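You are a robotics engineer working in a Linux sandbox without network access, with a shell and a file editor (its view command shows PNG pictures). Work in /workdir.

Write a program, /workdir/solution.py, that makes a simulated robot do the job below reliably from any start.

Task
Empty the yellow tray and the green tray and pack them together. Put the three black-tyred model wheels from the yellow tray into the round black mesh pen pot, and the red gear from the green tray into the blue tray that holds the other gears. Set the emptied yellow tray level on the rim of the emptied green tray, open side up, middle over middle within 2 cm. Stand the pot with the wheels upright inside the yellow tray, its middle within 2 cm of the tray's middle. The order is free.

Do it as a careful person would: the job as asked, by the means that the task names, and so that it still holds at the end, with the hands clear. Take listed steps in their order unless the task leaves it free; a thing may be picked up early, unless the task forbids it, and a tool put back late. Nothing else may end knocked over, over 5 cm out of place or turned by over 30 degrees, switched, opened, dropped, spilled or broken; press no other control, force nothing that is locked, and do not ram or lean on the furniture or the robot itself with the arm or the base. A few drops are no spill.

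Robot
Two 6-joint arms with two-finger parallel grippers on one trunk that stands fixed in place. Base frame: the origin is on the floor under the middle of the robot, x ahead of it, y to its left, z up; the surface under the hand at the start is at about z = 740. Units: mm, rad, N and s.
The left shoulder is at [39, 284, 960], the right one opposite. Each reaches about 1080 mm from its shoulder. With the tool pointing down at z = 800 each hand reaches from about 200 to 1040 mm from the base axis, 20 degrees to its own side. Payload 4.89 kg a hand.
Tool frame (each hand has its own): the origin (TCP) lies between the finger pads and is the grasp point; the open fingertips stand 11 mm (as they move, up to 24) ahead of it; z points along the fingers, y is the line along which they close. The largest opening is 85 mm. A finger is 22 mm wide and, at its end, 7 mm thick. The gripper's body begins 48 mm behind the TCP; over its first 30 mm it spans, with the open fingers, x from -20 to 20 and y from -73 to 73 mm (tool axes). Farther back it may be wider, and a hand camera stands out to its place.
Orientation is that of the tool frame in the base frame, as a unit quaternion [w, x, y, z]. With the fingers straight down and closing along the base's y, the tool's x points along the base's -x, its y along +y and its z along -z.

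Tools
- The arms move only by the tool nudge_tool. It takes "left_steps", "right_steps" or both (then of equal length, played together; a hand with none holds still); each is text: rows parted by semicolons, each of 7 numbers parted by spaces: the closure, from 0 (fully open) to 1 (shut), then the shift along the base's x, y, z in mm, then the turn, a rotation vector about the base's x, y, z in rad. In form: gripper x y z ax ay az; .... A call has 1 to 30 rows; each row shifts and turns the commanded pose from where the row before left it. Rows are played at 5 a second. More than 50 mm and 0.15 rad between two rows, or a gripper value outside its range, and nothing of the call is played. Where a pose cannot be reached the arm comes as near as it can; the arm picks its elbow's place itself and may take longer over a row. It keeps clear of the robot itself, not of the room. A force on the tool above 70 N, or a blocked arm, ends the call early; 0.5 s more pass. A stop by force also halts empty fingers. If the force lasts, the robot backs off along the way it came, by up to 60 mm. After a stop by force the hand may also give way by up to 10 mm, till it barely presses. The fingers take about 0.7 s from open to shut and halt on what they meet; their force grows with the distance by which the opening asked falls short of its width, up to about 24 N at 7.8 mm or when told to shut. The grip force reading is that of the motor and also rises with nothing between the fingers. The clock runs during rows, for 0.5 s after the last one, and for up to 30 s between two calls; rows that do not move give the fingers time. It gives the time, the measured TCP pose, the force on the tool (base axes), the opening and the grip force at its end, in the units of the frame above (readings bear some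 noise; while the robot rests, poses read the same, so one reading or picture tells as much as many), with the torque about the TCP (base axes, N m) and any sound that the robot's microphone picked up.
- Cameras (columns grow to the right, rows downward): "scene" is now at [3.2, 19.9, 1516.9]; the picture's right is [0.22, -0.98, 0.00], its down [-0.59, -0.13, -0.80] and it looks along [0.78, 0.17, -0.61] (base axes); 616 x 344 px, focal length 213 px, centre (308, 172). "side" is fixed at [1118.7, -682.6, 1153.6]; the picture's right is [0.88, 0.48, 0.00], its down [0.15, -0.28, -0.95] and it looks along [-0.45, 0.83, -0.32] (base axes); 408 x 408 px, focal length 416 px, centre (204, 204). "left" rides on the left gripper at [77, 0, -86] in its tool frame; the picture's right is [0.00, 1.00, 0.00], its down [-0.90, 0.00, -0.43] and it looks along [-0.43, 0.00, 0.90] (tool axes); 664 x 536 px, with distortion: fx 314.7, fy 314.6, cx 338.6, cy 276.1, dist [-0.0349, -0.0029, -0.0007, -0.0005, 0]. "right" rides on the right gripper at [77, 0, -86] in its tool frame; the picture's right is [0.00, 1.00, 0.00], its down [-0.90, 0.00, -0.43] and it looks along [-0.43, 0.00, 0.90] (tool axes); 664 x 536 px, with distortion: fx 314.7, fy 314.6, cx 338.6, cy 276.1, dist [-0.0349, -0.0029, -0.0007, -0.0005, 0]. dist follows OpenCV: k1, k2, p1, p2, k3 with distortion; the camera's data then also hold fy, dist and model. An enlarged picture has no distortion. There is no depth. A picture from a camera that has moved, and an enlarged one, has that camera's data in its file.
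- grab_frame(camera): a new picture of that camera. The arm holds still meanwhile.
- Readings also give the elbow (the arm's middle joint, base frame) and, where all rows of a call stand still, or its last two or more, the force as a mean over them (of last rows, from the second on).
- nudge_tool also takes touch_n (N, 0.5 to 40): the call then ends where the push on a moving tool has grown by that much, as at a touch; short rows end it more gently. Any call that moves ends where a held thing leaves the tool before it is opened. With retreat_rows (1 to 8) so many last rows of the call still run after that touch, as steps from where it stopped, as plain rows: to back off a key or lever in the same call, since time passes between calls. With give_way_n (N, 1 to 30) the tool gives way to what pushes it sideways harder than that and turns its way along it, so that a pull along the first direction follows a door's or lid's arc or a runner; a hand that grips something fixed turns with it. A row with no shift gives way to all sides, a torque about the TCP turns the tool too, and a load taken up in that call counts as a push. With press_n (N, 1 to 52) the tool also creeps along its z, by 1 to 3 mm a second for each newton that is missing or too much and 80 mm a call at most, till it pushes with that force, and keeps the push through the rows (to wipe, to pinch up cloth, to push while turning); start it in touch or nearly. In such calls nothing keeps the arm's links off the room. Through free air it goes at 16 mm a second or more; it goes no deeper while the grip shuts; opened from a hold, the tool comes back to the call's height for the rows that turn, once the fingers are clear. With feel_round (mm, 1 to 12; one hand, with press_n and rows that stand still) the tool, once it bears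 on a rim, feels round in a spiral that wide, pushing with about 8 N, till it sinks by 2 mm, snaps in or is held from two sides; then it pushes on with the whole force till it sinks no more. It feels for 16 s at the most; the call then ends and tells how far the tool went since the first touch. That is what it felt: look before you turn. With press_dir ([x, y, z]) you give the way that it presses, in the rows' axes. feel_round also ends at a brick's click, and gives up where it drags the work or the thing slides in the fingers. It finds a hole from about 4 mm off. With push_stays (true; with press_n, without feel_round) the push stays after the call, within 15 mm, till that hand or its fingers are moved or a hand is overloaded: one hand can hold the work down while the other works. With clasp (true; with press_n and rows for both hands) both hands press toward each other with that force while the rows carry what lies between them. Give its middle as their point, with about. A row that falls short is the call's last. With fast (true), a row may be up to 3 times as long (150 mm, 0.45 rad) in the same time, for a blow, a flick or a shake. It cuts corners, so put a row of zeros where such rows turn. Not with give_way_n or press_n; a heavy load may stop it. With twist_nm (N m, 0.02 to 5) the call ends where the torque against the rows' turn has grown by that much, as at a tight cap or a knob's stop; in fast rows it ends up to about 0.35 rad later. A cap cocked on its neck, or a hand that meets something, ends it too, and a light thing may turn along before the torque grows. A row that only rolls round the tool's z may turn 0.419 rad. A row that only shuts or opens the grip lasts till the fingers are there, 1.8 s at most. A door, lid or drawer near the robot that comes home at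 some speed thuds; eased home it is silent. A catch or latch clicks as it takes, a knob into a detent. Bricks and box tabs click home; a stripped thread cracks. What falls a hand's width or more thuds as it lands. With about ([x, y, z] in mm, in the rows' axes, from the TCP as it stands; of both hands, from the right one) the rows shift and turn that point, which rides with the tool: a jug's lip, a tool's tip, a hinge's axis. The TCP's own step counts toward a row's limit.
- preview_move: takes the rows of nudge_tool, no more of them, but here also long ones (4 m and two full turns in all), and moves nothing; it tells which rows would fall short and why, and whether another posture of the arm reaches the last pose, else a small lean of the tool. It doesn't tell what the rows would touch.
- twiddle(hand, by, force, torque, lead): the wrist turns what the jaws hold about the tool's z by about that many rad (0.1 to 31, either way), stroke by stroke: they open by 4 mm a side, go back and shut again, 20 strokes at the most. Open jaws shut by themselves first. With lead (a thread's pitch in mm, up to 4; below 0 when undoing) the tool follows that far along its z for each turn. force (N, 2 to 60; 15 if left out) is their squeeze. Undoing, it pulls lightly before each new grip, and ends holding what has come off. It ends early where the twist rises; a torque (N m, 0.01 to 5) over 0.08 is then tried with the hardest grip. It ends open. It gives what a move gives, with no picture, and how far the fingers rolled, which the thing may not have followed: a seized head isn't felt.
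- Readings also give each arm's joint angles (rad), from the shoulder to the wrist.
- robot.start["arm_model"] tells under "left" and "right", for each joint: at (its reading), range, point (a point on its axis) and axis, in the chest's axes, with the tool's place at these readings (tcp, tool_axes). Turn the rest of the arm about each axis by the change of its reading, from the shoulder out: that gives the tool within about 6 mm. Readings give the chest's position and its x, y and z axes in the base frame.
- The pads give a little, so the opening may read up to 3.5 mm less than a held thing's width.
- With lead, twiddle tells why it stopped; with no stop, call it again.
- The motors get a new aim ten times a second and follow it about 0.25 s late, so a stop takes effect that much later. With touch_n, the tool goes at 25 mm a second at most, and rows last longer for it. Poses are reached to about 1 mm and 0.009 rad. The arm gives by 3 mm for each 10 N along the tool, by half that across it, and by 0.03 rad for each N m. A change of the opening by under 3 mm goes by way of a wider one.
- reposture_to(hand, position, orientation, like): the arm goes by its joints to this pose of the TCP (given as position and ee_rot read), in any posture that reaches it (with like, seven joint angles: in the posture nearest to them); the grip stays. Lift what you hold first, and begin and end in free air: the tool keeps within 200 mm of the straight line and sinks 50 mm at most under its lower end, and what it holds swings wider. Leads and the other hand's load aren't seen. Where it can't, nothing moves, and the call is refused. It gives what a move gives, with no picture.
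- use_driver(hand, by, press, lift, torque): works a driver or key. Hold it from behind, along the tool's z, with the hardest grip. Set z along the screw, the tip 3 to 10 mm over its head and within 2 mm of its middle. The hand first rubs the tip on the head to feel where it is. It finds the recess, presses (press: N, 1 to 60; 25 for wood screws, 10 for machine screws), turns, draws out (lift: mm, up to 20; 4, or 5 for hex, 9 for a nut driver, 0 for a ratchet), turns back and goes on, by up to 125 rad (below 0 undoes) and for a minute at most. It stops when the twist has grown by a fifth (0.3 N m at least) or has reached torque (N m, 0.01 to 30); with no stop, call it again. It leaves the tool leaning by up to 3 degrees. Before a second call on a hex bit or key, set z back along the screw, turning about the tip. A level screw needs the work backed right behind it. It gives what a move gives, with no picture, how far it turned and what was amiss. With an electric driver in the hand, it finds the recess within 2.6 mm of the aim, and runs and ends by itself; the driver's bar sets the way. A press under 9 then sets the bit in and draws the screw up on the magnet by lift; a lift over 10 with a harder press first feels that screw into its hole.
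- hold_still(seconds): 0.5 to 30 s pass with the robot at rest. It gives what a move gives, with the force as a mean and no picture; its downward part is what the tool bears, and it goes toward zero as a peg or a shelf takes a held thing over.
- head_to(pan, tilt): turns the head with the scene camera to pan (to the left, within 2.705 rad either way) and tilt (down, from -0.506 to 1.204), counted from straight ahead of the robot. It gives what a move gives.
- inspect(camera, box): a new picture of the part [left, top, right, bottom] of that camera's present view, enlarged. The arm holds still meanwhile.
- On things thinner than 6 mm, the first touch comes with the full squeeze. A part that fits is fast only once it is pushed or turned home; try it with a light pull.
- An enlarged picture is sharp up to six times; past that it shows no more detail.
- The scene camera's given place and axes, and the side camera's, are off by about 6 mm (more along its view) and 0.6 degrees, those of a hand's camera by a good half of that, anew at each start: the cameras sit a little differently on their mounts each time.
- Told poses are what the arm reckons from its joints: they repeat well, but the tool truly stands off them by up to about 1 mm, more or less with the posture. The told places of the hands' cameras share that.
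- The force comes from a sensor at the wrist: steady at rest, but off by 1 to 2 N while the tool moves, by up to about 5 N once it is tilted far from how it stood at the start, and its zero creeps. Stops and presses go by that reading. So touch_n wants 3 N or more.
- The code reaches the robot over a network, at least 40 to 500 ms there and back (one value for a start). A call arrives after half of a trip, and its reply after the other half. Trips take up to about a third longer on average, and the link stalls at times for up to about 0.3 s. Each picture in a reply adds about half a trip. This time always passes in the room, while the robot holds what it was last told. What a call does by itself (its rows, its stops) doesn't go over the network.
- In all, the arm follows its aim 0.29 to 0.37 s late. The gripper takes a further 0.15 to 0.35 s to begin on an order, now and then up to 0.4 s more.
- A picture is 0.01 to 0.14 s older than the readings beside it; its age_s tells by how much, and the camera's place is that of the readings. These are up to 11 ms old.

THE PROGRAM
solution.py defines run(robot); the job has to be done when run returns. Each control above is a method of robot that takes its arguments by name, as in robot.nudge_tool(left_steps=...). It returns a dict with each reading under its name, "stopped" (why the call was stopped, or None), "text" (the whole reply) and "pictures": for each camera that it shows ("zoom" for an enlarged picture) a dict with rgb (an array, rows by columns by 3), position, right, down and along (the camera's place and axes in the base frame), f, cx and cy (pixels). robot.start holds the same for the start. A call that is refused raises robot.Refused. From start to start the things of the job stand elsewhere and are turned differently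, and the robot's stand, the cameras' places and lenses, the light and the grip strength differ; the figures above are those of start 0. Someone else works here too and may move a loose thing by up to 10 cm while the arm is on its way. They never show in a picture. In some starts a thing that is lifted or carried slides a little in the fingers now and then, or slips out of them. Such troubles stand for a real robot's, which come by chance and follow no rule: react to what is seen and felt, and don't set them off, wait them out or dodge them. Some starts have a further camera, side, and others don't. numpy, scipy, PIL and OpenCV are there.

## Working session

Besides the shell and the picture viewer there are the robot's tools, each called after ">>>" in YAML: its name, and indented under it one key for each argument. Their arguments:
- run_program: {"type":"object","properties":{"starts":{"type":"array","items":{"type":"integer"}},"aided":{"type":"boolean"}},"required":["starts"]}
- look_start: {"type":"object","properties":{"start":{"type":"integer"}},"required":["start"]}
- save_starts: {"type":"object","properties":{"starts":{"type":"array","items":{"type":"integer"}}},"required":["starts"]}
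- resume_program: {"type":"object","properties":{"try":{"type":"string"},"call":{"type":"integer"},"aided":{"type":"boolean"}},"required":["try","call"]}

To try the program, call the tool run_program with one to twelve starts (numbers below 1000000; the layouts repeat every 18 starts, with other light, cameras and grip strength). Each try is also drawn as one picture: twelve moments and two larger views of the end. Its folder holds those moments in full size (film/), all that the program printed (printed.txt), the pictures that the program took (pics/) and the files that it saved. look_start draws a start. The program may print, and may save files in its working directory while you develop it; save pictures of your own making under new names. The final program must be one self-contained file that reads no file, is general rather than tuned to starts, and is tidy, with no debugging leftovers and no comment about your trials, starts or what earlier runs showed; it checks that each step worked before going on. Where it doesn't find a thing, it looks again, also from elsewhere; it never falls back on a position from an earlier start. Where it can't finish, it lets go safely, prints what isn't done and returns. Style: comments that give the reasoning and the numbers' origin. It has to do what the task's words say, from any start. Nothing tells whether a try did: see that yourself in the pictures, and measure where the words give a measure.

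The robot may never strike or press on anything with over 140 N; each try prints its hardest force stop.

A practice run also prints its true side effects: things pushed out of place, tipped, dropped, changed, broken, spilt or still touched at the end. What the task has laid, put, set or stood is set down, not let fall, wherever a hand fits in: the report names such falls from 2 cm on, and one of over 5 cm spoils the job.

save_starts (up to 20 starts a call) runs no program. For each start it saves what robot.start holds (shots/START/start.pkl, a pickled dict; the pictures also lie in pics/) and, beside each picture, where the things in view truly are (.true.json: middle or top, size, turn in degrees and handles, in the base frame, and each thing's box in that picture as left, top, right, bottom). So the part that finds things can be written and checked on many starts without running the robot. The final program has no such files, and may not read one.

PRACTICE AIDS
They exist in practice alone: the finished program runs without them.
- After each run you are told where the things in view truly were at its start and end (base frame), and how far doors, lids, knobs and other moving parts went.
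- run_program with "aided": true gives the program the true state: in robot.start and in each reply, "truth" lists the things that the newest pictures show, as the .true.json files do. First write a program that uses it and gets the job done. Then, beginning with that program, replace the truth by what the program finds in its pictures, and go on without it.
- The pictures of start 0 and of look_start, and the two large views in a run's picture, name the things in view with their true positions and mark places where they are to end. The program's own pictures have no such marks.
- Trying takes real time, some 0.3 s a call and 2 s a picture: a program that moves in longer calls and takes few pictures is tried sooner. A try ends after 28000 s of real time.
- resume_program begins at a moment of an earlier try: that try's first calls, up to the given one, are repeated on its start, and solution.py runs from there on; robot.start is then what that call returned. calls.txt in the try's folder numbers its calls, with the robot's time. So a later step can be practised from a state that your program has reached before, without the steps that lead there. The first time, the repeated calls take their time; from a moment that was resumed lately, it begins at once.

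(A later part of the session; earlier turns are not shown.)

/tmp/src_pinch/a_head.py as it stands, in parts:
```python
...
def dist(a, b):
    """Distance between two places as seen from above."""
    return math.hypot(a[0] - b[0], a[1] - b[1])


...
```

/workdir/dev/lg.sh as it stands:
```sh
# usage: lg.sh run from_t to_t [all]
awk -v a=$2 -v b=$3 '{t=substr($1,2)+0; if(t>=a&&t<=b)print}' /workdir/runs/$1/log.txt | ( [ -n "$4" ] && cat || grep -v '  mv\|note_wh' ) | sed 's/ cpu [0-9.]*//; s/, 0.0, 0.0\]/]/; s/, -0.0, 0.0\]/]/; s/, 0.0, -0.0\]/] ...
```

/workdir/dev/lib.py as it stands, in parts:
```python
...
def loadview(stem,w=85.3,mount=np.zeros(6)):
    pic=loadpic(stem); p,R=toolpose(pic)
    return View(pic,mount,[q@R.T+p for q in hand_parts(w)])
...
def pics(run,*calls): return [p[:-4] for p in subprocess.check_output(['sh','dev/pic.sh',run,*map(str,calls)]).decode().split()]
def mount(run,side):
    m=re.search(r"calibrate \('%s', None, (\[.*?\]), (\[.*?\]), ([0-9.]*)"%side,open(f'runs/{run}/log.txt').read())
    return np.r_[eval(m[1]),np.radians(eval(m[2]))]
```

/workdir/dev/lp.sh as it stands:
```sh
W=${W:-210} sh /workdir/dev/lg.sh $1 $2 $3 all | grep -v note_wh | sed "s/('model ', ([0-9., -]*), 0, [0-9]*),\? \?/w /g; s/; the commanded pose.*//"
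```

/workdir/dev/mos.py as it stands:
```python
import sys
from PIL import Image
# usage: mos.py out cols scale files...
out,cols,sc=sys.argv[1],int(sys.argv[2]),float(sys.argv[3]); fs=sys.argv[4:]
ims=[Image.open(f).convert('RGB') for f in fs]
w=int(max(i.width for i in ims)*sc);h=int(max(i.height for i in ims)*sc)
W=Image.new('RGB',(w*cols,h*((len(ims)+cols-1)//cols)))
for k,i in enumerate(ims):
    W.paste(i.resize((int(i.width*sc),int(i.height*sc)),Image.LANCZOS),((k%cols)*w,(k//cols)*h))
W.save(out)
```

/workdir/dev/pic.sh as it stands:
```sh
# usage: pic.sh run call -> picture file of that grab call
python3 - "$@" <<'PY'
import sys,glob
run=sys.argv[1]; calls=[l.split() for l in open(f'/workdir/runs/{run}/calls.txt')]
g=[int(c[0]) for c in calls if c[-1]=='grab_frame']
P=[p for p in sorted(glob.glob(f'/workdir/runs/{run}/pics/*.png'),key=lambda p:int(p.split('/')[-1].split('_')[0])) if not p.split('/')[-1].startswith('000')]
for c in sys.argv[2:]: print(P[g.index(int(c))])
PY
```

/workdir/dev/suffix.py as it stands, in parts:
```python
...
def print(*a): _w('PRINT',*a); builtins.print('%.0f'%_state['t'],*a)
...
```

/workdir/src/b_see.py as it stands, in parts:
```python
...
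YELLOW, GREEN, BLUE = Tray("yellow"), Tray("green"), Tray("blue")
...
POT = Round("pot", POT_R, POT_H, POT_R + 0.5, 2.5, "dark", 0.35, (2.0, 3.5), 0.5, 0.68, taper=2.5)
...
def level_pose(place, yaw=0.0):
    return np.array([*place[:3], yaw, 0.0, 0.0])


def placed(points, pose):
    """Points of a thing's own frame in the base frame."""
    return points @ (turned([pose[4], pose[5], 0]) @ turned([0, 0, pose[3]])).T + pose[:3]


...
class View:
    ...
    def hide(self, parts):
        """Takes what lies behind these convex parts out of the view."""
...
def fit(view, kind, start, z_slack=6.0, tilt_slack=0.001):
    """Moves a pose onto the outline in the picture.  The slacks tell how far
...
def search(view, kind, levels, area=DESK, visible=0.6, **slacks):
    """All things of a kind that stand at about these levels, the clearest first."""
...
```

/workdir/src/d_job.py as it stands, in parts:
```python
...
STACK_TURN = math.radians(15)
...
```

```bash
cd /workdir && sh dev/lp.sh 018_start9 205 500 | cut -c1-230
```

```text
[207 #100]   mv left 6  [923.6, 132.2, 871.1] F [0.0, -0.9, 0.6] w 85.3 
[207 #101] close_look ('left', 'red gear', [970.22, 105.49, 743.47, 0.0])
[210 #102]   mv left 9  [697.8, 73.6, 967.8] F [-0.2, -0.3, -0.2] w 85.3 
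[210 #103] close_look ('left', 'yellow tray', [740.45, 38.09, 739.47, 1.58])
[213 #104]   mv left 9  [698.1, 335.7, 968.2] F [-0.3, -1.4, -0.3] w 85.3 
[213 #105] close_look ('left', 'green tray', [739.91, 299.26, 739.47, 1.58])
[213 #105] best_grasp ([676.95, 37.54, 776.61, -1.56, -0.0], 24, 5.76)
[221 #106]   mv left 30  [677.8, 56.7, 884.2] F [0.5, 0.4, -0.5] w 23.5 
[222 #107]   mv left 5  [676.5, 37.7, 820.0] F [0.2, -0.2, -0.7] w 23.5 
[222 #108]   still? yellow tray [-0.26, 1.66, -0.21, -0.0] 1.0 0.66 clar 1.0
[226 #109]   mv left 16 touch [676.6, 37.7, 776.8] F [0.2, 0.1, -0.3] w 23.5 
[228 #110]   mv left 1  [676.7, 37.7, 776.8] F [0.5, 0.3, 0.2] w 2.9 
[231 #111]   mv left 11  [723.6, 231.3, 846.9] F [0.0, 0.1, -2.0] w 2.9 
[231 #111]   TRUE [('wheels', (786.0, 221.0, 825.0), -100.0, 1)]
[232 #112]   mv left 1  [723.6, 231.2, 846.9] F [0.3, 0.3, -1.2] w 12.8 
[232 #112]   TRUE [('wheels', (774.0, 181.0, 793.0), -110.0, 18)]
[233 #113]   mv left 3  [723.6, 231.1, 846.9] F [0.1, 0.1, -1.4] w 12.8 
[235 #114]   mv left 1  [723.7, 231.1, 846.9] F [0.5, 0.3, -0.6] w 2.9 
[235 #114]   TRUE [('wheels', (780.0, 187.0, 798.0), -101.0, 18)]
[237 #115]   mv left 6  [739.6, 298.5, 846.9] F [-0.3, -0.5, -0.3] w 2.9 
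[237 #115]   TRUE [('spare ', (756.0, 367.0, 760.0), -91.0, 0), ('wheels', (793.0, 251.0, 798.0), -104.0, 18)]
[237 #116]   still? green tray [0.0, 0.0, 0.0, 0.0] 0.0 0.34 clar 0.0
[239 #117]   mv left 9  [859.6, 255.3, 946.7] F [0.0, 0.1, -1.0] w 2.9 
[239 #117]   TRUE [('wheels', (915.0, 210.0, 898.0), -102.0, 18)]
[242 #119]   mv left 5  [858.9, 306.6, 930.4] F [-0.1, 0.0, -0.5] w 2.9 
[242 #119]   TRUE [('wheels', (909.0, 256.0, 882.0), -108.0, 17)]
[242 #120]   TRUE [('wheels', (909.0, 255.0, 882.0), -108.0, 17)]
[242 #120] close_look ('left', 'green tray', [753.96, 365.68, 739.47, 1.57])
[244 #121]   mv left 8  [753.8, 365.0, 849.2] F [0.2, -0.5, 2.7] w 3.2 
[244 #121]   TRUE [('spare ', (744.0, 374.0, 760.0), -88.0, 0), ('wheels', (826.0, 345.0, 810.0), -75.0, 8)]
[244 #122]   still? green tray [-9.0, 8.8, 0.02, 0.04] 1.0 0.36 clar 1.0
[247 #123]   mv left 9  [881.5, 384.7, 945.7] F [0.1, 0.8, -1.2] w 2.9 
[247 #123]   TRUE [('wheels', (952.0, 367.0, 901.0), -74.0, 9)]
[247 #124] close_look ('left', 'green tray', [743.32, 372.77, 739.47, 1.61])
[250 #125]   mv left 9  [743.3, 372.9, 849.0] F [1.7, -0.1, 2.8] w 3.2 
[250 #125]   TRUE [('wheels', (797.0, 322.0, 807.0), -103.0, 7)]
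[250 #126]   still? green tray [1.53, 1.64, -0.0, -0.0] 1.0 0.35 clar 1.0
[252 #127]   mv left 6  [681.0, 386.3, 845.7] F [1.7, 0.4, 2.4] w 3.2 
[252 #127]   TRUE [('spare ', (728.0, 372.0, 760.0), -96.0, 0), ('wheels', (734.0, 335.0, 805.0), -103.0, 5)]
[254 #128]   mv left 13 touch [680.9, 386.6, 835.6] F [-0.1, 0.2, -0.7] w 2.9 stopped in row 6 (left hand): TOUCH
[254 #128]   TRUE [('spare ', (728.0, 371.0, 760.0), -96.0, 0), ('wheels', (733.0, 333.0, 800.0), -103.0, 1)]
[255 #129]   mv left 10 touch [681.4, 386.5, 835.1] F [0.6, 0.1, -1.3] w 2.9 stopped in row 3 (left hand): TOUCH
[255 #129]   TRUE [('wheels', (734.0, 333.0, 801.0), -103.0, 1)]
[258 #130]   mv left 10 touch [681.4, 387.3, 813.4] F [-1.5, 0.7, 5.6] w 5.2 
[258 #130]   TRUE [('spare ', (731.0, 368.0, 760.0), -96.0, 0), ('wheels', (735.0, 333.0, 807.0), -105.0, 22)]
[260 #131]   mv left 1  [681.3, 387.4, 813.4] F [0.2, 0.1, -1.0] w 18.8 
[260 #131]   TRUE [('wheels', (740.0, 328.0, 800.0), -102.0, 0)]
[262 #132]   mv left 3  [680.6, 386.4, 865.9] F [0.3, -0.3, -1.4] w 18.8 
[264 #133]   mv left 7  [727.4, 319.7, 1004.6] F [0.9, -0.1, -1.6] w 85.3 
[266 #135]   mv left 4  [719.0, 277.5, 1009.4] F [0.6, 0.0, -0.1] w 85.3 
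[266 #136] close_look ('left', 'yellow tray', [738.88, 328.39, 779.47, 1.37])
[270 #137]   mv left 10  [599.3, 231.2, 930.5] F [1.5, -2.6, 0.7] w 85.3 
[270 #138] centred_on_green (True, [730.02, 329.54, 739.47, 1.44])
[276 #139]   mv left 24  [450.0, 478.7, 1080.1] F [0.6, -0.2, -0.7] w 85.3 
[279 #140]   mv right 13  [722.7, -167.2, 950.0] F [-0.3, 0.2, 0.3] w 85.3 
[279 #141] close_look ('right', 'pot', [667.08, -167.41, 738.72, -0.0])
[279 #141] best_grasp ([646.58, -153.09, 819.66, -0.61, -0.0], 85.3, 6.0)
[279 #141] best_grasp ([643.11, -171.99, 819.84, 0.19, 0.6], 85.3, 1.2)
[283 #142]   mv right 13  [449.5, -480.8, 1080.3] F [0.2, 0.6, -0.1] w 85.3 
[288 #143]   mv left 19  [712.4, -137.4, 949.9] F [-0.6, 1.5, 0.0] w 85.3 
[288 #144] close_look ('left', 'pot', [666.56, -167.3, 739.47, 0.0])
[288 #144] best_grasp ([646.07, -152.98, 820.41, -0.61, -0.0], 85.3, 6.0)
[291 #145]   mv left 13  [646.6, -152.7, 879.2] F [0.2, -0.1, 0.0] w 85.3 
[291 #146]   still? pot [0.36, 0.87, 0.6, -0.0] 0.88 1.0 clar 1.0
[296 #147]   mv left 21 touch [646.1, -152.7, 820.8] F [-0.1, 0.1, -0.5] w 85.3 
[299 #148]   mv left 10 touch [666.8, -166.8, 820.5] F [-0.4, 0.4, -0.8] w 85.3 
[301 #149]   mv left 1  [666.9, -166.9, 820.7] F [-0.7, 0.3, -0.4] w 78.3 
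[301 #149]   TRUE [w ]
[303 #150]   mv left 23  [673.3, -125.6, 931.1] F [-0.2, 0.7, -1.2] w 0.0 stopped in row 8 (left hand): the held thing left the tool
[303 #150]   TRUE [w w w ('pen po', (658.0, -161.0, 789.0), 0, 0)]
[303 #150] PRINT Looking again: the pot has slipped out of the fingers.
[305 #151]   mv left 1  [672.9, -127.3, 930.8] F [0.0, 0.0, -0.9] w 13.9 
[306 #152]   mv left 3  [672.8, -127.3, 985.6] F [0.4, -0.3, -0.7] w 13.9 
[310 #153]   mv left 18  [449.2, 479.7, 1080.2] F [0.2, -0.3, -0.8] w 13.9 
[314 #154]   mv right 14  [728.7, -123.1, 1061.4] F [0.2, 0.1, -0.2] w 85.3 
[316 #156]   mv right 6  [713.8, -162.6, 951.5] F [0.1, -0.5, 0.5] w 85.3 
[316 #157] close_look ('right', 'pot', [658.56, -161.92, 738.72, 0.0])
[316 #157] best_grasp ([638.07, -147.6, 819.66, -0.61, -0.0], 85.3, 6.0)
[316 #157] best_grasp ([634.65, -166.77, 819.84, 0.2, 0.6], 85.3, 1.2)
[320 #158]   mv right 13  [450.2, -479.0, 1079.0] F [-0.6, 0.3, -0.2] w 85.3 
[324 #159]   mv left 18  [704.5, -130.7, 950.6] F [-0.1, 0.6, -1.3] w 85.3 
[324 #160] close_look ('left', 'pot', [658.21, -161.66, 739.47, -0.0])
[324 #160] best_grasp ([637.72, -147.34, 820.41, -0.61, -0.0], 85.3, 6.0)
[328 #161]   mv left 13  [637.0, -147.4, 878.8] F [0.0, 0.1, -0.6] w 85.3 
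[328 #162]   still? pot [0.21, 0.63, 0.41, 0.0] 0.89 1.0 clar 1.0
[333 #163]   mv left 21 touch [637.3, -147.4, 821.0] F [0.4, 0.3, -0.2] w 85.3 
[336 #164]   mv left 10 touch [658.0, -161.9, 820.5] F [0.0, 0.4, -0.6] w 85.3 
[338 #165]   mv left 1  [658.0, -161.9, 820.7] F [0.3, 0.3, -0.2] w 77.1 
[338 #165]   TRUE [w w ('pen po', (658.0, -162.0, 789.0), 0, 0)]
[344 #166]   mv left 23  [739.7, 327.9, 930.2] F [-0.3, -0.3, -2.4] w 77.1 
[344 #166]   TRUE [w w w ('pen po', (739.0, 328.0, 898.0), 0, 1)]
[344 #167]   TRUE [w ('pen po', (739.0, 327.0, 898.0), 0, 1)]
[344 #167]   still? yellow tray [0.09, 0.21, -0.36, -0.0] 1.0 0.67 clar 1.0
[349 #168]   mv left 25 touch [739.2, 327.8, 865.3] F [-0.2, -0.3, -1.9] w 77.1 stopped in row 24 (left hand): TOUCH
[349 #168]   TRUE [w w w ('pen po', (739.0, 328.0, 833.0), 0, 0), ('spare ', (732.0, 368.0, 7
[351 #169]   mv left 4 touch [739.2, 327.7, 865.3] F [-0.4, 0.2, -2.1] w 77.1 stopped in row 3 (left hand): TOUCH
[351 #169]   TRUE [w w ('pen po', (739.0, 327.0, 833.0), 0, 0)]
[352 #170]   mv left 1  [739.3, 327.6, 865.4] F [0.1, 0.4, -0.5] w 85.3 
[352 #170]   TRUE [('pen po', (740.0, 328.0, 833.0), 0, 0)]
[353 #171]   mv left 3  [739.6, 327.9, 919.6] F [0.2, 0.1, -0.6] w 85.3 
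[355 #172]   mv left 6  [787.2, 298.6, 996.5] F [0.6, 1.1, -0.9] w 85.3 
[355 #173] close_look ('left', 'pot', [739.83, 327.23, 783.47, -0.0])
[357 #174]   mv left 4  [786.1, 300.5, 1008.4] F [0.2, 1.1, -1.3] w 85.3 
[357 #175] close_look ('left', 'yellow tray', [739.07, 328.54, 779.47, 1.37])
[362 #176]   mv left 16  [616.1, 231.4, 946.4] F [0.4, -1.8, 0.1] w 85.3 
[362 #177] centred_on_green (False, [730.02, 329.54, 739.47, 1.44])
[362 #177] best_grasp ([714.88, 325.71, 864.41, 0.06, -0.0], 85.3, 6.0)
[362 #177] best_grasp ([721.09, 311.47, 864.54, 0.7, 0.5], 85.3, 2.0)
[365 #178]   mv left 11  [783.2, 361.2, 994.6] F [-0.2, 1.1, -1.0] w 85.3 
[365 #179] close_look ('left', 'pot', [739.93, 326.87, 783.47, 0.0])
[365 #179] best_grasp ([714.98, 325.36, 864.41, 0.06, -0.0], 85.3, 6.0)
[368 #180]   mv left 8  [715.5, 325.0, 923.1] F [-1.0, 0.1, -0.6] w 85.3 
[368 #181]   still? pot [-0.82, 1.27, 0.26, -0.0] 0.94 1.0 clar 1.0
[373 #182]   mv left 21 touch [715.4, 324.8, 864.6] F [-0.1, -0.3, -0.1] w 85.3 
[376 #183]   mv left 10 touch [739.8, 327.2, 864.7] F [0.2, -0.2, -1.2] w 85.3 
[378 #184]   mv left 1  [739.9, 327.3, 864.8] F [0.3, -0.4, -0.9] w 79.2 
[378 #184]   TRUE [('pen po', (740.0, 327.0, 833.0), 0, 0)]
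[382 #185]   mv left 16  [740.9, 37.9, 890.1] F [-0.2, 0.4, -2.1] w 79.2 
[382 #185]   TRUE [w w w ('pen po', (740.0, 38.0, 858.0), 0, 0)]
[388 #186]   mv left 27 touch [740.5, 38.0, 820.9] F [0.1, -0.1, -1.9] w 79.2 stopped in row 27 (left hand): TOUCH
[388 #186]   TRUE [w w w ('pen po', (740.0, 38.0, 789.0), 0, 0)]
[389 #187]   mv left 4 touch [740.6, 37.9, 820.9] F [0.2, -0.1, -0.4] w 79.2 stopped in row 3 (left hand): TOUCH
[390 #188]   mv left 1  [740.6, 37.9, 820.8] F [-0.2, 0.4, 0.2] w 85.3 
[392 #189]   mv left 3  [740.4, 38.0, 875.8] F [-0.1, 0.3, -0.9] w 85.3 
[395 #190]   mv left 11  [793.9, 332.6, 1008.2] F [-0.3, 1.0, -1.4] w 85.3 
[395 #191] close_look ('left', 'yellow tray', [739.01, 328.5, 779.47, 1.37])
[399 #192]   mv left 12  [615.8, 231.9, 945.4] F [0.8, -2.3, -0.7] w 85.3 
[399 #193] centred_on_green (False, [730.02, 329.54, 739.47, 1.44])
[399 #193] best_grasp ([676.8, 341.22, 816.61, 1.37, -0.0], 24, 5.74)
[402 #194]   mv left 12  [677.2, 340.7, 860.5] F [-0.6, 0.1, -0.8] w 23.5 
[402 #195]   still? yellow tray [0.06, 0.65, -0.53, -0.0] 1.0 0.72 clar 1.0
[406 #196]   mv left 16 touch [677.1, 340.5, 816.7] F [0.4, 0.1, -0.7] w 23.5 
[408 #197]   mv left 1  [677.1, 340.4, 816.7] F [-0.1, 0.2, -0.5] w 2.9 
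[408 #197]   TRUE [('wheels', (740.0, 329.0, 800.0), -102.0, 0)]
[410 #198]   mv left 5  [729.8, 329.1, 846.8] F [0.2, 0.2, -1.6] w 2.9 
[410 #198]   TRUE [('wheels', (789.0, 306.0, 830.0), -112.0, 0)]
[410 #199]   still? green tray [-3.08, 0.32, 0.0, 0.03] 0.7 0.33 clar 0.0
[412 #200]   mv left 9  [856.3, 307.9, 947.5] F [-0.3, 0.3, -1.6] w 2.9 
[412 #200]   TRUE [('wheels', (917.0, 290.0, 931.0), -107.0, 0)]
[414 #202]   mv left 5  [857.7, 351.7, 947.8] F [0.1, 0.0, -1.5] w 2.9 
[414 #202]   TRUE [('wheels', (919.0, 337.0, 931.0), -104.0, 0)]
[414 #203] close_look ('left', 'green tray', [729.79, 364.22, 739.47, 1.47])
[418 #204]   mv left 9  [728.9, 363.1, 846.7] F [0.4, 0.0, -1.2] w 2.9 
[418 #204]   TRUE [('wheels', (789.0, 342.0, 830.0), -110.0, 0)]
[418 #205]   still? green tray [1.34, 3.71] 1.0 0.31 clar 1.0
[420 #206]   mv left 6  [670.3, 385.6, 846.5] F [0.1, -0.4, -1.4] w 2.9 
[420 #206]   TRUE [('wheels', (730.0, 364.0, 829.0), -111.0, 0)]
[423 #207]   mv left 13 touch [670.6, 385.9, 816.5] F [0.3, -0.4, -0.2] w 2.9 stopped in row 12 (left hand): TOUCH
[423 #207]   TRUE [('wheels', (731.0, 365.0, 800.0), -111.0, 0)]
[424 #208]   mv left 3 touch [670.9, 385.9, 816.5] F [0.0, 0.2, 0.0] w 2.9 stopped in row 3 (left hand): TOUCH
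[426 #209]   mv left 1  [670.8, 385.9, 816.5] F [-0.3, 0.0, -0.2] w 16.8 
[427 #210]   mv left 3  [670.8, 386.2, 871.3] F [-0.3, 0.8, -1.3] w 16.8 
[429 #211]   mv left 7  [753.8, 413.6, 1009.0] F [-0.3, 0.8, -0.5] w 85.3 
[429 #212] close_look ('left', 'yellow tray', [730.41, 364.42, 779.47, 1.22])
[433 #213]   mv left 12  [595.4, 287.5, 945.9] F [-0.1, -2.6, -0.2] w 85.3 
[433 #214] centred_on_green (True, [729.92, 370.01, 739.45, 1.47])
[437 #215]   mv left 11  [790.5, 61.9, 950.8] F [-0.2, 1.3, -0.5] w 85.3 
[437 #216] close_look ('left', 'pot', [739.78, 37.61, 739.47, -0.0])
[437 #216] best_grasp ([716.21, 45.94, 820.41, -0.34, -0.0], 85.3, 6.0)
[437 #216] best_grasp ([717.66, 27.51, 820.66, 0.43, 0.7], 85.3, 0.4)
[438 #217]   mv left 4  [789.3, 61.7, 952.0] F [-0.8, 0.4, -0.9] w 85.3 
[438 #218] close_look ('left', 'pot', [739.73, 37.6, 739.47, 0.0])
[438 #218] best_grasp ([716.16, 45.93, 820.41, -0.34, -0.0], 85.3, 6.0)
[442 #219]   mv left 10  [716.2, 45.7, 878.4] F [0.2, 0.4, -0.1] w 85.3 
[442 #220]   still? pot [0.14, 0.83, 0.33, 0.0] 0.88 1.0 clar 1.0
[447 #221]   mv left 21 touch [716.7, 45.7, 820.6] F [0.1, 0.2, 0.2] w 85.3 
[449 #222]   mv left 10 touch [739.6, 37.7, 820.3] F [-0.9, 0.5, -0.7] w 85.3 
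[451 #223]   mv left 1  [739.6, 37.7, 820.6] F [-0.7, 0.3, -0.5] w 80.0 
[451 #223]   TRUE [('pen po', (740.0, 37.0, 789.0), 0, 0)]
[453 #224]   mv left 17  [739.5, 64.7, 930.5] F [0.5, -1.0, -0.6] w 4.9 stopped in row 7 (left hand): the held thing left the tool
[453 #224]   TRUE [w w w ('pen po', (738.0, 37.0, 789.0), 0, 0)]
[453 #224] PRINT Looking again: the pot has slipped out of the fingers.
[455 #225]   mv left 1  [739.1, 63.5, 930.6] F [0.0, 0.5, -0.7] w 18.8 
[456 #226]   mv left 3  [739.0, 63.6, 985.8] F [-0.2, 0.3, -0.6] w 18.8 
[459 #227]   mv left 10  [788.2, 91.1, 1060.4] F [-1.4, 1.3, -1.0] w 85.3 
[461 #229]   mv left 6  [787.6, 60.4, 951.9] F [0.1, 1.7, -0.4] w 85.3 
[461 #230] close_look ('left', 'pot', [737.4, 36.42, 739.47, -0.0])
[461 #230] best_grasp ([713.85, 44.81, 820.41, -0.34, -0.0], 85.3, 6.0)
[461 #230] best_grasp ([715.28, 26.32, 820.66, 0.43, 0.7], 85.3, 0.4)
[463 #231]   mv left 4  [787.4, 61.5, 950.9] F [0.1, 0.9, -0.3] w 85.3 
[463 #232] close_look ('left', 'pot', [737.43, 36.29, 739.47, -0.0])
[463 #232] best_grasp ([713.88, 44.68, 820.41, -0.34, -0.0], 85.3, 6.0)
[466 #233]   mv left 10  [714.0, 44.5, 879.1] F [0.3, -0.2, -0.4] w 85.3 
[466 #234]   still? pot [-0.47, 0.74, 0.52, -0.0] 0.81 1.0 clar 1.0
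[471 #235]   mv left 21 touch [714.2, 44.5, 821.3] F [0.1, 0.0, -0.6] w 85.3 
[474 #236]   mv left 10 touch [737.1, 36.1, 819.5] F [-0.1, 0.2, -0.1] w 85.3 
[476 #237]   mv left 1  [737.0, 36.1, 819.7] F [-0.2, 0.4, -0.8] w 80.0 
[476 #237]   TRUE [w ('pen po', (737.0, 36.0, 789.0), 0, 0)]
[480 #238]   mv left 17  [731.1, 365.8, 930.0] F [-0.4, 0.0, -2.7] w 80.0 
[480 #238]   TRUE [w w w ('pen po', (731.0, 365.0, 899.0), 0, 0)]
[480 #239]   still? yellow tray [0.04, 0.59, -0.62, -0.0] 1.0 0.67 clar 1.0
[486 #240]   mv left 26 touch [731.2, 362.4, 863.9] F [0.0, -0.1, -2.2] w 80.0 stopped in row 25 (left hand): TOUCH
[486 #240]   TRUE [w w w ('pen po', (732.0, 362.0, 833.0), 0, 0)]
[487 #241]   mv left 4 touch [731.2, 362.7, 863.9] F [-0.2, 1.1, -0.6] w 80.0 stopped in row 3 (left hand): TOUCH
[487 #241]   TRUE [('pen po', (732.0, 363.0, 833.0), 0, 0)]
[488 #242]   mv left 1  [731.2, 362.6, 863.9] F [-0.3, 0.0, -0.3] w 85.3 
[488 #242]   TRUE [('pen po', (731.0, 362.0, 833.0), 0, 0)]
[490 #243]   mv left 3  [731.2, 362.3, 918.9] F [-0.3, 0.9, -1.4] w 85.3 
[492 #244]   mv left 6  [784.0, 347.6, 996.0] F [0.1, 1.5, -1.7] w 85.3 
[492 #245] close_look ('left', 'pot', [731.91, 361.69, 783.47, 0.0])
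[495 #246]   mv left 12  [450.4, 479.9, 1079.3] F [0.1, 0.0, -0.5] w 85.3 
[497 #247]   mv right 4  [450.0, -479.9, 1079.7] F [-0.8, 0.5, -0.2] w 85.3 
[497 #247] PRINT Done.
```

View /workdir/runs/018_start9/film.png

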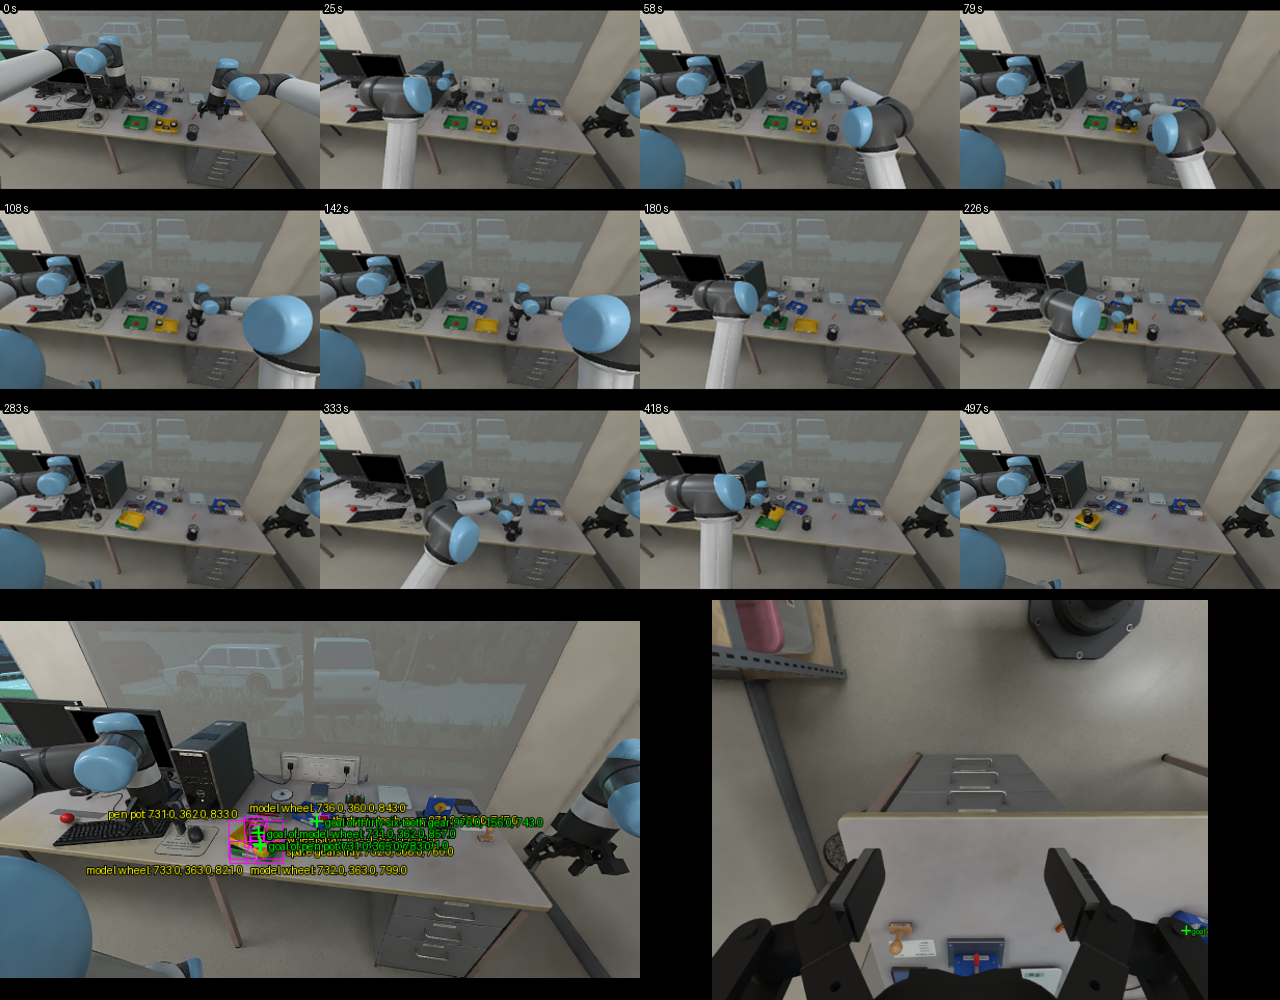

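```bash
cd /workdir && for r in 016_start0 017_start107 014_start13 017_start104 015_start0 015_start17; do echo == $r; grep -B3 -A2 "held thing left" runs/$r/log.txt | sed "s/('model ', ([0-9., -]*), 0, [0-9]*),\? \?/w /g; s/; the commanded pose.*//" | cut -c1-200; done; sh dev/pic.sh 018_start9 138 177 193 214
```

```text
== 016_start0
[273 #127]   mv left 10 touch [804.4, -217.3, 820.1] F [-1.6, 0.0, 0.2] w 85.3 
[275 #128]   mv left 1  [804.3, -217.3, 820.4] F [-1.2, 0.2, 0.3] w 78.8 
[275 #128]   TRUE [w ]
[277 #129]   mv left 22  [797.4, -155.6, 930.4] F [-1.0, -0.4, 0.6] w 0.0 stopped in row 8 (left hand): the held thing left the tool
[277 #129]   TRUE [w w w ('pen po', (783.0, -228.0, 789.0), 0, 0)]
[277 #129] PRINT Looking again: the pot has slipped out of the fingers.
== 017_start107
[289 #130]   mv left 22 touch [670.6, -311.7, 820.1] F [0.3, 0.0, 0.8] w 85.3 
[292 #131]   mv left 10 touch [689.9, -327.1, 820.3] F [0.4, 0.4, 0.8] w 85.3 
[294 #132]   mv left 1  [689.7, -327.7, 820.0] F [0.1, 0.2, 0.7] w 77.2 
[297 #133]   mv left 27  [690.1, -102.8, 931.0] F [0.4, 0.7, 0.9] w 0.0 stopped in row 14 (left hand): the held thing left the tool
[297 #133]   TRUE [w w w ('pen po', (694.0, -167.0, 789.0), 0, 0)]
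[297 #133] PRINT Looking again: the pot has slipped out of the fingers.
== 014_start13
[143 #63]   mv right 17 touch [756.2, -8.2, 770.1] F [-0.3, 0.6, 0.2] w 68.3 
[145 #64]   mv right 1  [756.2, -8.2, 770.4] F [-0.7, 0.5, 0.2] w 54.9 
[145 #64]   TRUE [w ('wheels', (741.0, 40.0, 760.0), -90.0, 0)]
[148 #65]   mv right 18  [759.5, -182.2, 895.3] F [-0.2, 0.4, -0.3] w 17.6 stopped in row 13 (right hand): the held thing left the tool
[148 #65]   TRUE [w ]
[148 #65] PRINT Looking again: the wheel has slipped out of the fingers.
== 017_start104
[213 #95]   mv left 16  [928.8, 96.2, 833.8] F [-0.2, -0.3, -0.4] w 45.6 
[213 #95]   TRUE [('thirty', (932.0, 97.0, 814.0), 0, 6)]
[213 #96]   still? blue tray [-0.66, 0.54, -0.36, -0.0, 0.0, 0.0] 0.99 0.74 clar 1.0
[218 #97]   mv left 25 touch [929.0, 96.5, 789.7] F [0.3, -0.4, -0.5] w 5.1 stopped in row 17 (left hand): the held thing left the tool
[218 #97]   TRUE [('thirty', (933.0, 84.0, 751.0), 0, 9), ('thirty', (980.0, 100.0, 747.0), 0, 0)]
[218 #97] PRINT Looking again: the red gear has slipped out of the fingers.
== 015_start0
[296 #139]   mv left 14 touch [703.3, -10.5, 839.2] F [0.2, -0.2, 0.9] w 23.8 
[297 #140]   mv left 1  [703.3, -10.4, 839.3] F [0.3, 0.5, 0.8] w 4.0 
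[297 #140]   TRUE [w w ('pen po', (740.0, -9.0, 789.0), 0, 0)]
[300 #141]   mv left 15  [721.7, 107.7, 949.9] F [-0.3, -0.6, 1.0] w 0.0 stopped in row 10 (left hand): the held thing left the tool
[300 #141]   TRUE [w w w ('pen po', (649.0, -22.0, 789.0), 0, 0)]
[300 #141] PRINT Looking again: the pot has slipped out of the fingers.
== 015_start17
[299 #142]   mv left 15 touch [650.2, 36.5, 839.9] F [-0.5, -0.5, -0.3] w 24.4 
[301 #143]   mv left 1  [650.2, 36.5, 839.1] F [-0.5, -0.1, -0.3] w 5.9 
[301 #143]   TRUE [w w w ('pen po', (687.0, 38.0, 789.0), 0, 0)]
[303 #144]   mv left 15  [658.7, 84.8, 949.8] F [0.2, 0.8, -0.4] w 0.0 stopped in row 8 (left hand): the held thing left the tool
[303 #144]   TRUE [w w w ('pen po', (637.0, 36.0, 789.0), 0, 0)]
[303 #144] PRINT Looking again: the pot has slipped out of the fingers.
--
[318 #155]   mv left 14 touch [598.9, 33.2, 839.2] F [-0.3, 0.0, -0.6] w 24.4 
[320 #156]   mv left 1  [598.9, 33.2, 839.3] F [-0.3, 0.0, -0.4] w 5.5 
[320 #156]   TRUE [w w ('pen po', (636.0, 35.0, 789.0), 0, 0)]
[322 #157]   mv left 16  [627.0, 114.5, 950.6] F [-0.5, -0.8, -0.9] w 0.0 stopped in row 9 (left hand): the held thing left the tool
[322 #157]   TRUE [w w w ('pen po', (287.0, -47.0, 55.0), 0, 113)]
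[322 #157] PRINT Looking again: the pot has slipped out of the fingers.
/workdir/runs/018_start9/pics/168_left.png
/workdir/runs/018_start9/pics/212_left.png
/workdir/runs/018_start9/pics/230_left.png
/workdir/runs/018_start9/pics/252_left.png
```

```bash
cd /workdir && python3 dev/mos.py dev/m.png 2 1 $(sh dev/pic.sh 018_start9 138 177 193 214); cat dev/lib.py; cat dev/evalstill.py
```

```text
import sys,pickle,glob,json,time
from PIL import Image
exec(open('/workdir/src/a_head.py').read()+open('/workdir/src/b_see.py').read()+open('/workdir/src/c_arm.py').read()+open('/workdir/src/d_job.py').read())
def loadpic(stem):
    j=json.load(open(stem+'.json')); j['rgb']=np.array(Image.open(stem+'.png').convert('RGB')); return j
def toolpose(pic):
    # tool axes from camera axes
    C=np.array([pic['right'],pic['down'],pic['along']],float).T
    a=math.atan2(0.43,0.90)
    Ct=np.array([[0,1,0],[-math.cos(a),0,-math.sin(a)],[-math.sin(a),0,math.cos(a)]]).T
    R=C@Ct.T
    return np.array(pic['position'])-R@CAMERA,R
def loadview(stem,w=85.3,mount=np.zeros(6)):
    pic=loadpic(stem); p,R=toolpose(pic)
    return View(pic,mount,[q@R.T+p for q in hand_parts(w)])
def draw(v,items,out,scale=2,crop=None):
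    im=np.clip(v.rgb*(0.5+0.5*v.free[...,None]),0,255).astype(np.uint8)
    im=cv2.resize(im,None,fx=scale,fy=scale,interpolation=cv2.INTER_CUBIC)
    for kind,pose in items:
        for p in v.project(placed(outline(kind,pose,v.place),pose)): cv2.circle(im,(int((p[0]+.5)*scale),int((p[1]+.5)*scale)),1,(255,0,255),-1)
        e=find_edges(v,kind,pose,2.0)
        for p in e.pixels: cv2.circle(im,(int((p[0]+.5)*scale),int((p[1]+.5)*scale)),1,(0,255,255),-1)
    if crop: im=im[crop[1]*scale:crop[3]*scale,crop[0]*scale:crop[2]*scale]
    Image.fromarray(im).save(out)
NAMES={'model wheel':WHEEL,'pen pot':POT,'wheels tray':YELLOW,'spare gears tray':GREEN,'gears tray':BLUE,'thirty-six-tooth gear':GEAR}
def truths(T):
    T=T['things'] if isinstance(T,dict) else T
    o=[]
    for t in T:
        k=NAMES.get(t['name'])
        if k:
            c=t.get('centre',t.get('top'))
            z=t['foot_top_z'][0] if t.get('foot_top_z') else 740
            if all(dist(c,p)>5 for kk,p in o if kk is k): o.append((k,level_pose([c[0],c[1],z],math.radians(t['yaw']))))
    return o
def hid(p,R,w): return [q@R.T+p for q in hand_parts(w)]
def datasets():
    for f in sorted(glob.glob('/workdir/runs/007*/data.pkl')):
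        D=pickle.load(open(f,'rb'))
        T=truths([t for d in D for t in (d['truth']['things'] if isinstance(d['truth'],dict) else d['truth'])])
        for side in ('left','right'):
            yield f[14:-9]+side,[View(d['pic'],np.zeros(6),hid(d['p'],d['R'],d['w'])) for d in D if d['side']==side],T
    T=truths([t for f in glob.glob('/workdir/shots/0/pics/*.true.json') for t in json.load(open(f))['things']])
    for side in ('left','right'):
        yield '009'+side,[loadview(s[:-4]) for s in sorted(glob.glob(f'/workdir/runs/009_start0/pics/*_{side}.png'))[:9]],T
def shots():
    for d in sorted(glob.glob('/workdir/shots/*'),key=lambda s:int(s.split('/')[-1])):
        st=pickle.load(open(d+'/start.pkl','rb'))
        T=truths([t for f in glob.glob(d+'/pics/*.true.json') for t in json.load(open(f))['things']])
        for h in ('left','right'):
            q=st[h+'_ee_rot']; R=Rotation.from_quat([*q[1:],q[0]]).as_matrix()
            yield d[9:]+h,[View(st['pictures'][h],np.zeros(6),hid(np.array(st[h+'_position']),R,85.3))],T
import subprocess,re
def pics(run,*calls): return [p[:-4] for p in subprocess.check_output(['sh','dev/pic.sh',run,*map(str,calls)]).decode().split()]
def mount(run,side):
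    m=re.search(r"calibrate \('%s', None, (\[.*?\]), (\[.*?\]), ([0-9.]*)"%side,open(f'runs/{run}/log.txt').read())
    return np.r_[eval(m[1]),np.radians(eval(m[2]))]
exec(open('/workdir/dev/lib.py').read())
import collections
cv2.setNumThreads(0)
K={'pot':POT,'wheel':WHEEL,'red gear':GEAR,'yellow tray':YELLOW,'green tray':GREEN,'blue tray':BLUE}
rng=np.random.default_rng(1); out=[]
for run in sys.argv[2:]:
    run=run.rstrip('/').split('/')[-1]
    last={}; w=85; true={}
    for l in open(f'/workdir/runs/{run}/log.txt'):
        m=re.match(r"\[\d+ #(\d+)\] close_look \('(\w+)', '([\w ]+)', (\[.*\])\)",l)
        if m: last[m[3]]=np.array(eval(m[4]))
        m=re.match(r"\[\d+ #(\d+)\]   mv (\w+) .* w ([0-9.]+)",l)
        if m: side,w=m[2],float(m[3])
        m=re.search(r"TRUE (\[.*\])",l)
        if m: true.update({t[0]:t for t in eval(m[1])})
        m=re.match(r"\[\d+ #(\d+)\]   still\? ([a-z ]+) .*\] (.*)",l)
        if m and m[2] in last and m[2] not in('wheel','red gear'):
            kind=K[m[2]]; p=pics(run,m[1])[0]; v=loadview(p,w,mount(run,side)); P=last[m[2]]; t,R=toolpose(loadpic(p))
            held='-'
            if kind is POT and w<60: held='wheel'; v.hide([WHEEL.hull+[P[0],P[1],t[2]-26]])
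            if kind is GREEN: held='tray'; c=true['wheels']; v.hide([placed(YELLOW.hull,level_pose(np.subtract(c[1],[0,0,20]),math.radians(c[2])))])
            if kind is YELLOW and w>70: held='pot'; v.hide([POT.hull+np.subtract(true['pen po'][1],[0,0,49])])
            if kind is BLUE: held='gear'; v.hide([GEAR.hull+t+R[:,2]*21])
            def test(Q):
                g=fit(v,kind,Q,z_slack=2); return (g.visible,g.support,g.clarity,np.linalg.norm((placed(kind.hull,g.pose)-placed(kind.hull,Q))[:,:2],axis=1).max())
            out.append((m[2]+'/'+held,0,test(P)))
            for d in (15,25,40,70,100):
                for a in np.arange(8)*math.pi/4+(P[3] if kind is not POT else 0):
                    out.append((m[2]+'/'+held,d,test(P+np.r_[d*unit(a+rng.normal()*0.08),0,rng.normal()*0.03,0,0])))
pickle.dump(out,open(sys.argv[1],'wb'))
```

View /workdir/dev/m.png

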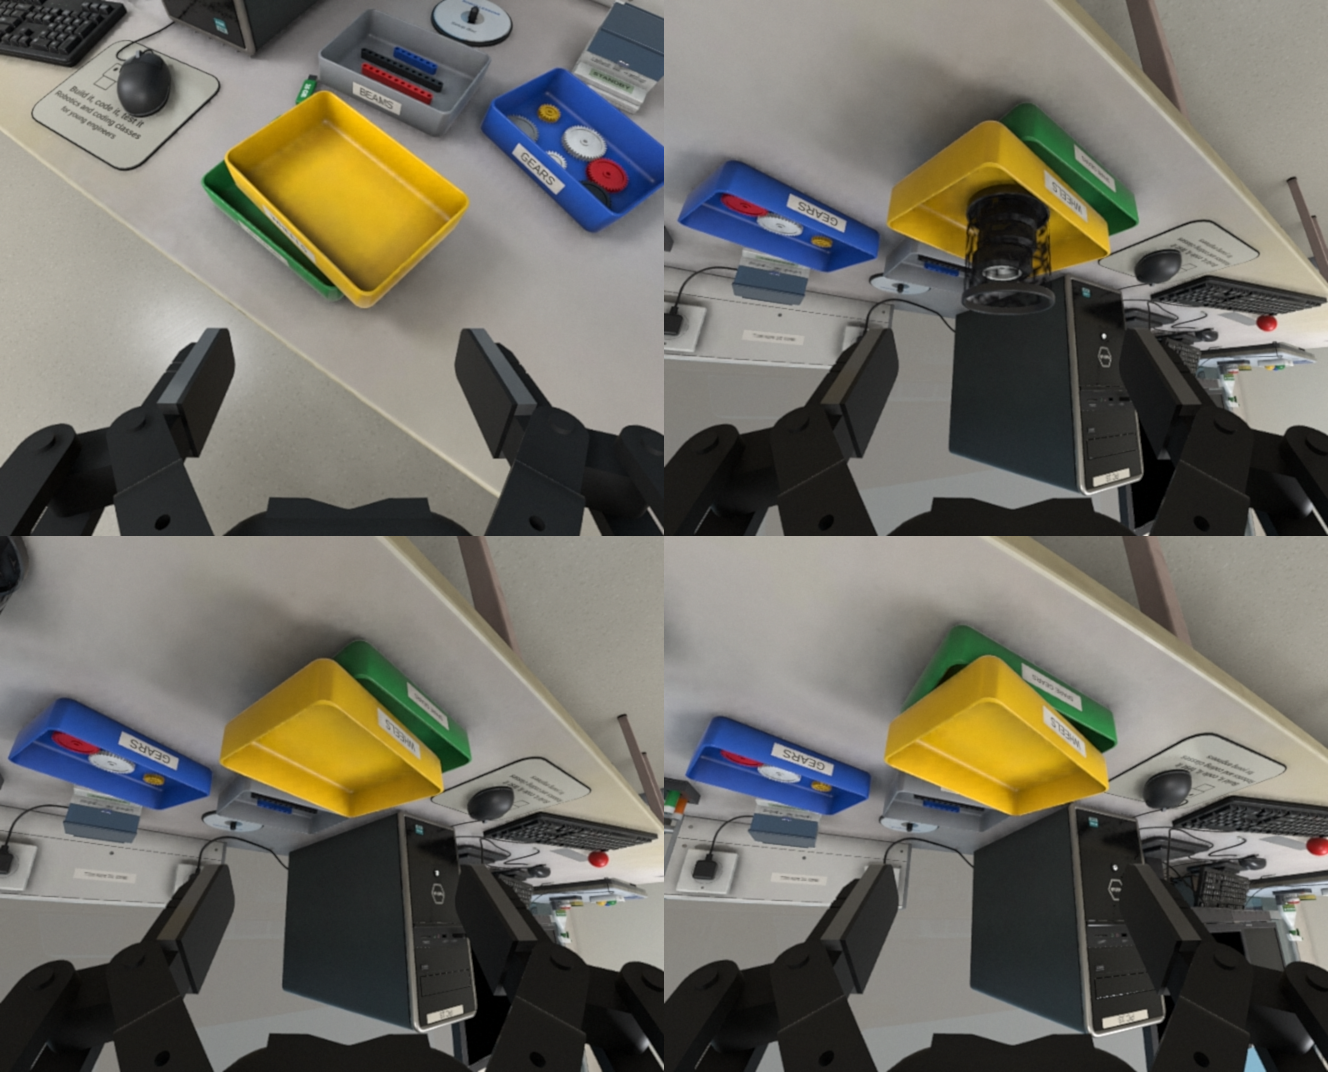

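```bash
cd /workdir && cat > dev/evalcent.py <<'EOF'
exec(open('/workdir/dev/lib.py').read())
cv2.setNumThreads(0)
for run in sys.argv[1:]:
    run=run.rstrip('/').split('/')[-1]; last={}; true={}
    for l in open(f'/workdir/runs/{run}/log.txt'):
        m=re.match(r"\[\d+ #(\d+)\] close_look \('(\w+)', '([\w ]+)', (\[.*\])\)",l)
        if m: last[m[3]]=np.array(eval(m[4]))
        m=re.search(r"TRUE (\[.*\])",l)
        if m: true.update({t[0]:t for t in eval(m[1])})
        m=re.match(r"\[\d+ #(\d+)\] centred_on_green \((\w+)",l)
        if m:
            p=pics(run,m[1])[0]; v=loadview(p,85.3,mount(run,'left')); Y=last['yellow tray']
            v.hide([placed(YELLOW.hull,Y),placed(POT.hull,last['pot'])])
            G=[fit(v,GREEN,level_pose([*Y[:2],Y[2]-40],Y[3]+t),z_slack=1.0) for t in (STACK_TURN,-STACK_TURN)]
            g=max(G,key=lambda f:f.support); d=v.place-Y[:3]
            print(run,m[1],m[2],'elev %.0f'%np.degrees(math.atan2(d[2],np.hypot(*d[:2]))),'vis %.2f sup %.2f cl %.2f off %.1f'%(g.visible,g.support,g.clarity,dist(g.pose,Y)),'other %.2f %.2f'%min((f.support,f.clarity) for f in G),'true %.1f'%dist(true['spare '][1],true['wheels'][1]))
EOF
python3 dev/evalcent.py runs/016* runs/017* runs/018*
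```

```text
016_start0 117 True elev 33 vis 0.41 sup 0.96 cl 0.70 off 3.0 other 0.16 0.15 true 0.0
016_start0 156 True elev 33 vis 0.40 sup 0.96 cl 0.70 off 2.4 other 0.20 0.10 true 0.0
016_start1 121 True elev 33 vis 0.40 sup 1.00 cl 0.59 off 1.1 other 0.19 0.13 true 0.0
016_start1 150 True elev 33 vis 0.39 sup 1.00 cl 0.60 off 0.2 other 0.20 0.03 true 0.0
016_start17 123 True elev 32 vis 0.41 sup 0.90 cl 0.82 off 4.5 other 0.12 0.04 true 3.2
016_start17 148 True elev 32 vis 0.40 sup 0.90 cl 0.85 off 4.9 other 0.11 0.04 true 3.2
016_start8 120 True elev 27 vis 0.47 sup 0.95 cl 1.00 off 2.7 other 0.13 0.09 true 1.0
016_start8 143 True elev 29 vis 0.46 sup 0.98 cl 0.94 off 2.3 other 0.15 0.11 true 1.0
017_start100 117 True elev 27 vis 0.48 sup 1.00 cl 0.95 off 3.7 other 0.18 0.09 true 2.0
017_start100 140 True elev 29 vis 0.47 sup 0.96 cl 0.89 off 3.4 other 0.17 0.10 true 2.0
017_start101 123 True elev 33 vis 0.39 sup 0.96 cl 0.77 off 2.4 other 0.17 0.12 true 0.0
017_start101 146 True elev 33 vis 0.40 sup 0.96 cl 0.80 off 2.2 other 0.18 0.16 true 0.0
017_start102 120 True elev 33 vis 0.42 sup 1.00 cl 0.56 off 2.9 other 0.17 0.14 true 2.2
017_start102 143 True elev 33 vis 0.42 sup 1.00 cl 0.58 off 3.2 other 0.18 0.16 true 2.2
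017_start103 117 True elev 33 vis 0.42 sup 1.00 cl 0.59 off 2.0 other 0.17 0.15 true 1.4
017_start103 140 True elev 33 vis 0.42 sup 1.00 cl 0.59 off 2.1 other 0.24 0.13 true 1.4
017_start104 123 True elev 33 vis 0.41 sup 0.92 cl 0.78 off 3.4 other 0.15 0.10 true 1.4
017_start104 150 True elev 33 vis 0.40 sup 0.94 cl 0.78 off 3.2 other 0.13 0.11 true 1.4
017_start105 119 True elev 32 vis 0.42 sup 0.94 cl 0.83 off 4.9 other 0.19 0.12 true 4.0
017_start105 142 True elev 33 vis 0.43 sup 0.94 cl 0.81 off 5.2 other 0.16 0.13 true 4.0
017_start106 120 True elev 33 vis 0.42 sup 0.94 cl 0.76 off 3.2 other 0.18 0.11 true 2.0
017_start106 147 True elev 33 vis 0.42 sup 0.96 cl 0.78 off 2.9 other 0.16 0.10 true 2.0
017_start107 121 True elev 33 vis 0.41 sup 1.00 cl 0.58 off 1.4 other 0.19 0.11 true 1.4
017_start107 162 True elev 33 vis 0.41 sup 1.00 cl 0.59 off 1.2 other 0.19 0.14 true 1.0
018_start0 120 False elev 33 vis 0.38 sup 0.00 cl 0.00 off 0.0 other 0.00 0.00 true 68.2
018_start0 135 True elev 27 vis 0.46 sup 0.95 cl 0.92 off 3.1 other 0.18 0.06 true 1.4
018_start0 158 True elev 29 vis 0.46 sup 0.98 cl 0.86 off 2.3 other 0.16 0.07 true 1.4
018_start16 130 True elev 27 vis 0.43 sup 0.71 cl 0.47 off 1.6 other 0.12 0.08 true 1.0
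018_start16 153 True elev 28 vis 0.42 sup 0.73 cl 0.49 off 1.6 other 0.15 0.07 true 1.0
018_start4 155 True elev 32 vis 0.42 sup 0.96 cl 0.71 off 3.1 other 0.18 0.11 true 2.2
018_start4 178 True elev 32 vis 0.44 sup 0.96 cl 0.74 off 3.3 other 0.16 0.12 true 2.2
018_start9 138 True elev 56 vis 0.30 sup 0.78 cl 0.00 off 9.0 other 0.00 0.00 true 41.0
018_start9 177 False elev 33 vis 0.50 sup 0.25 cl 0.00 off 8.1 other 0.00 0.00 true 40.8
018_start9 193 False elev 33 vis 0.23 sup 0.32 cl -0.00 off 3.5 other 0.27 0.00 true 40.8
018_start9 214 True elev 33 vis 0.37 sup 0.95 cl 0.55 off 5.5 other 0.20 0.08 true 3.2
```

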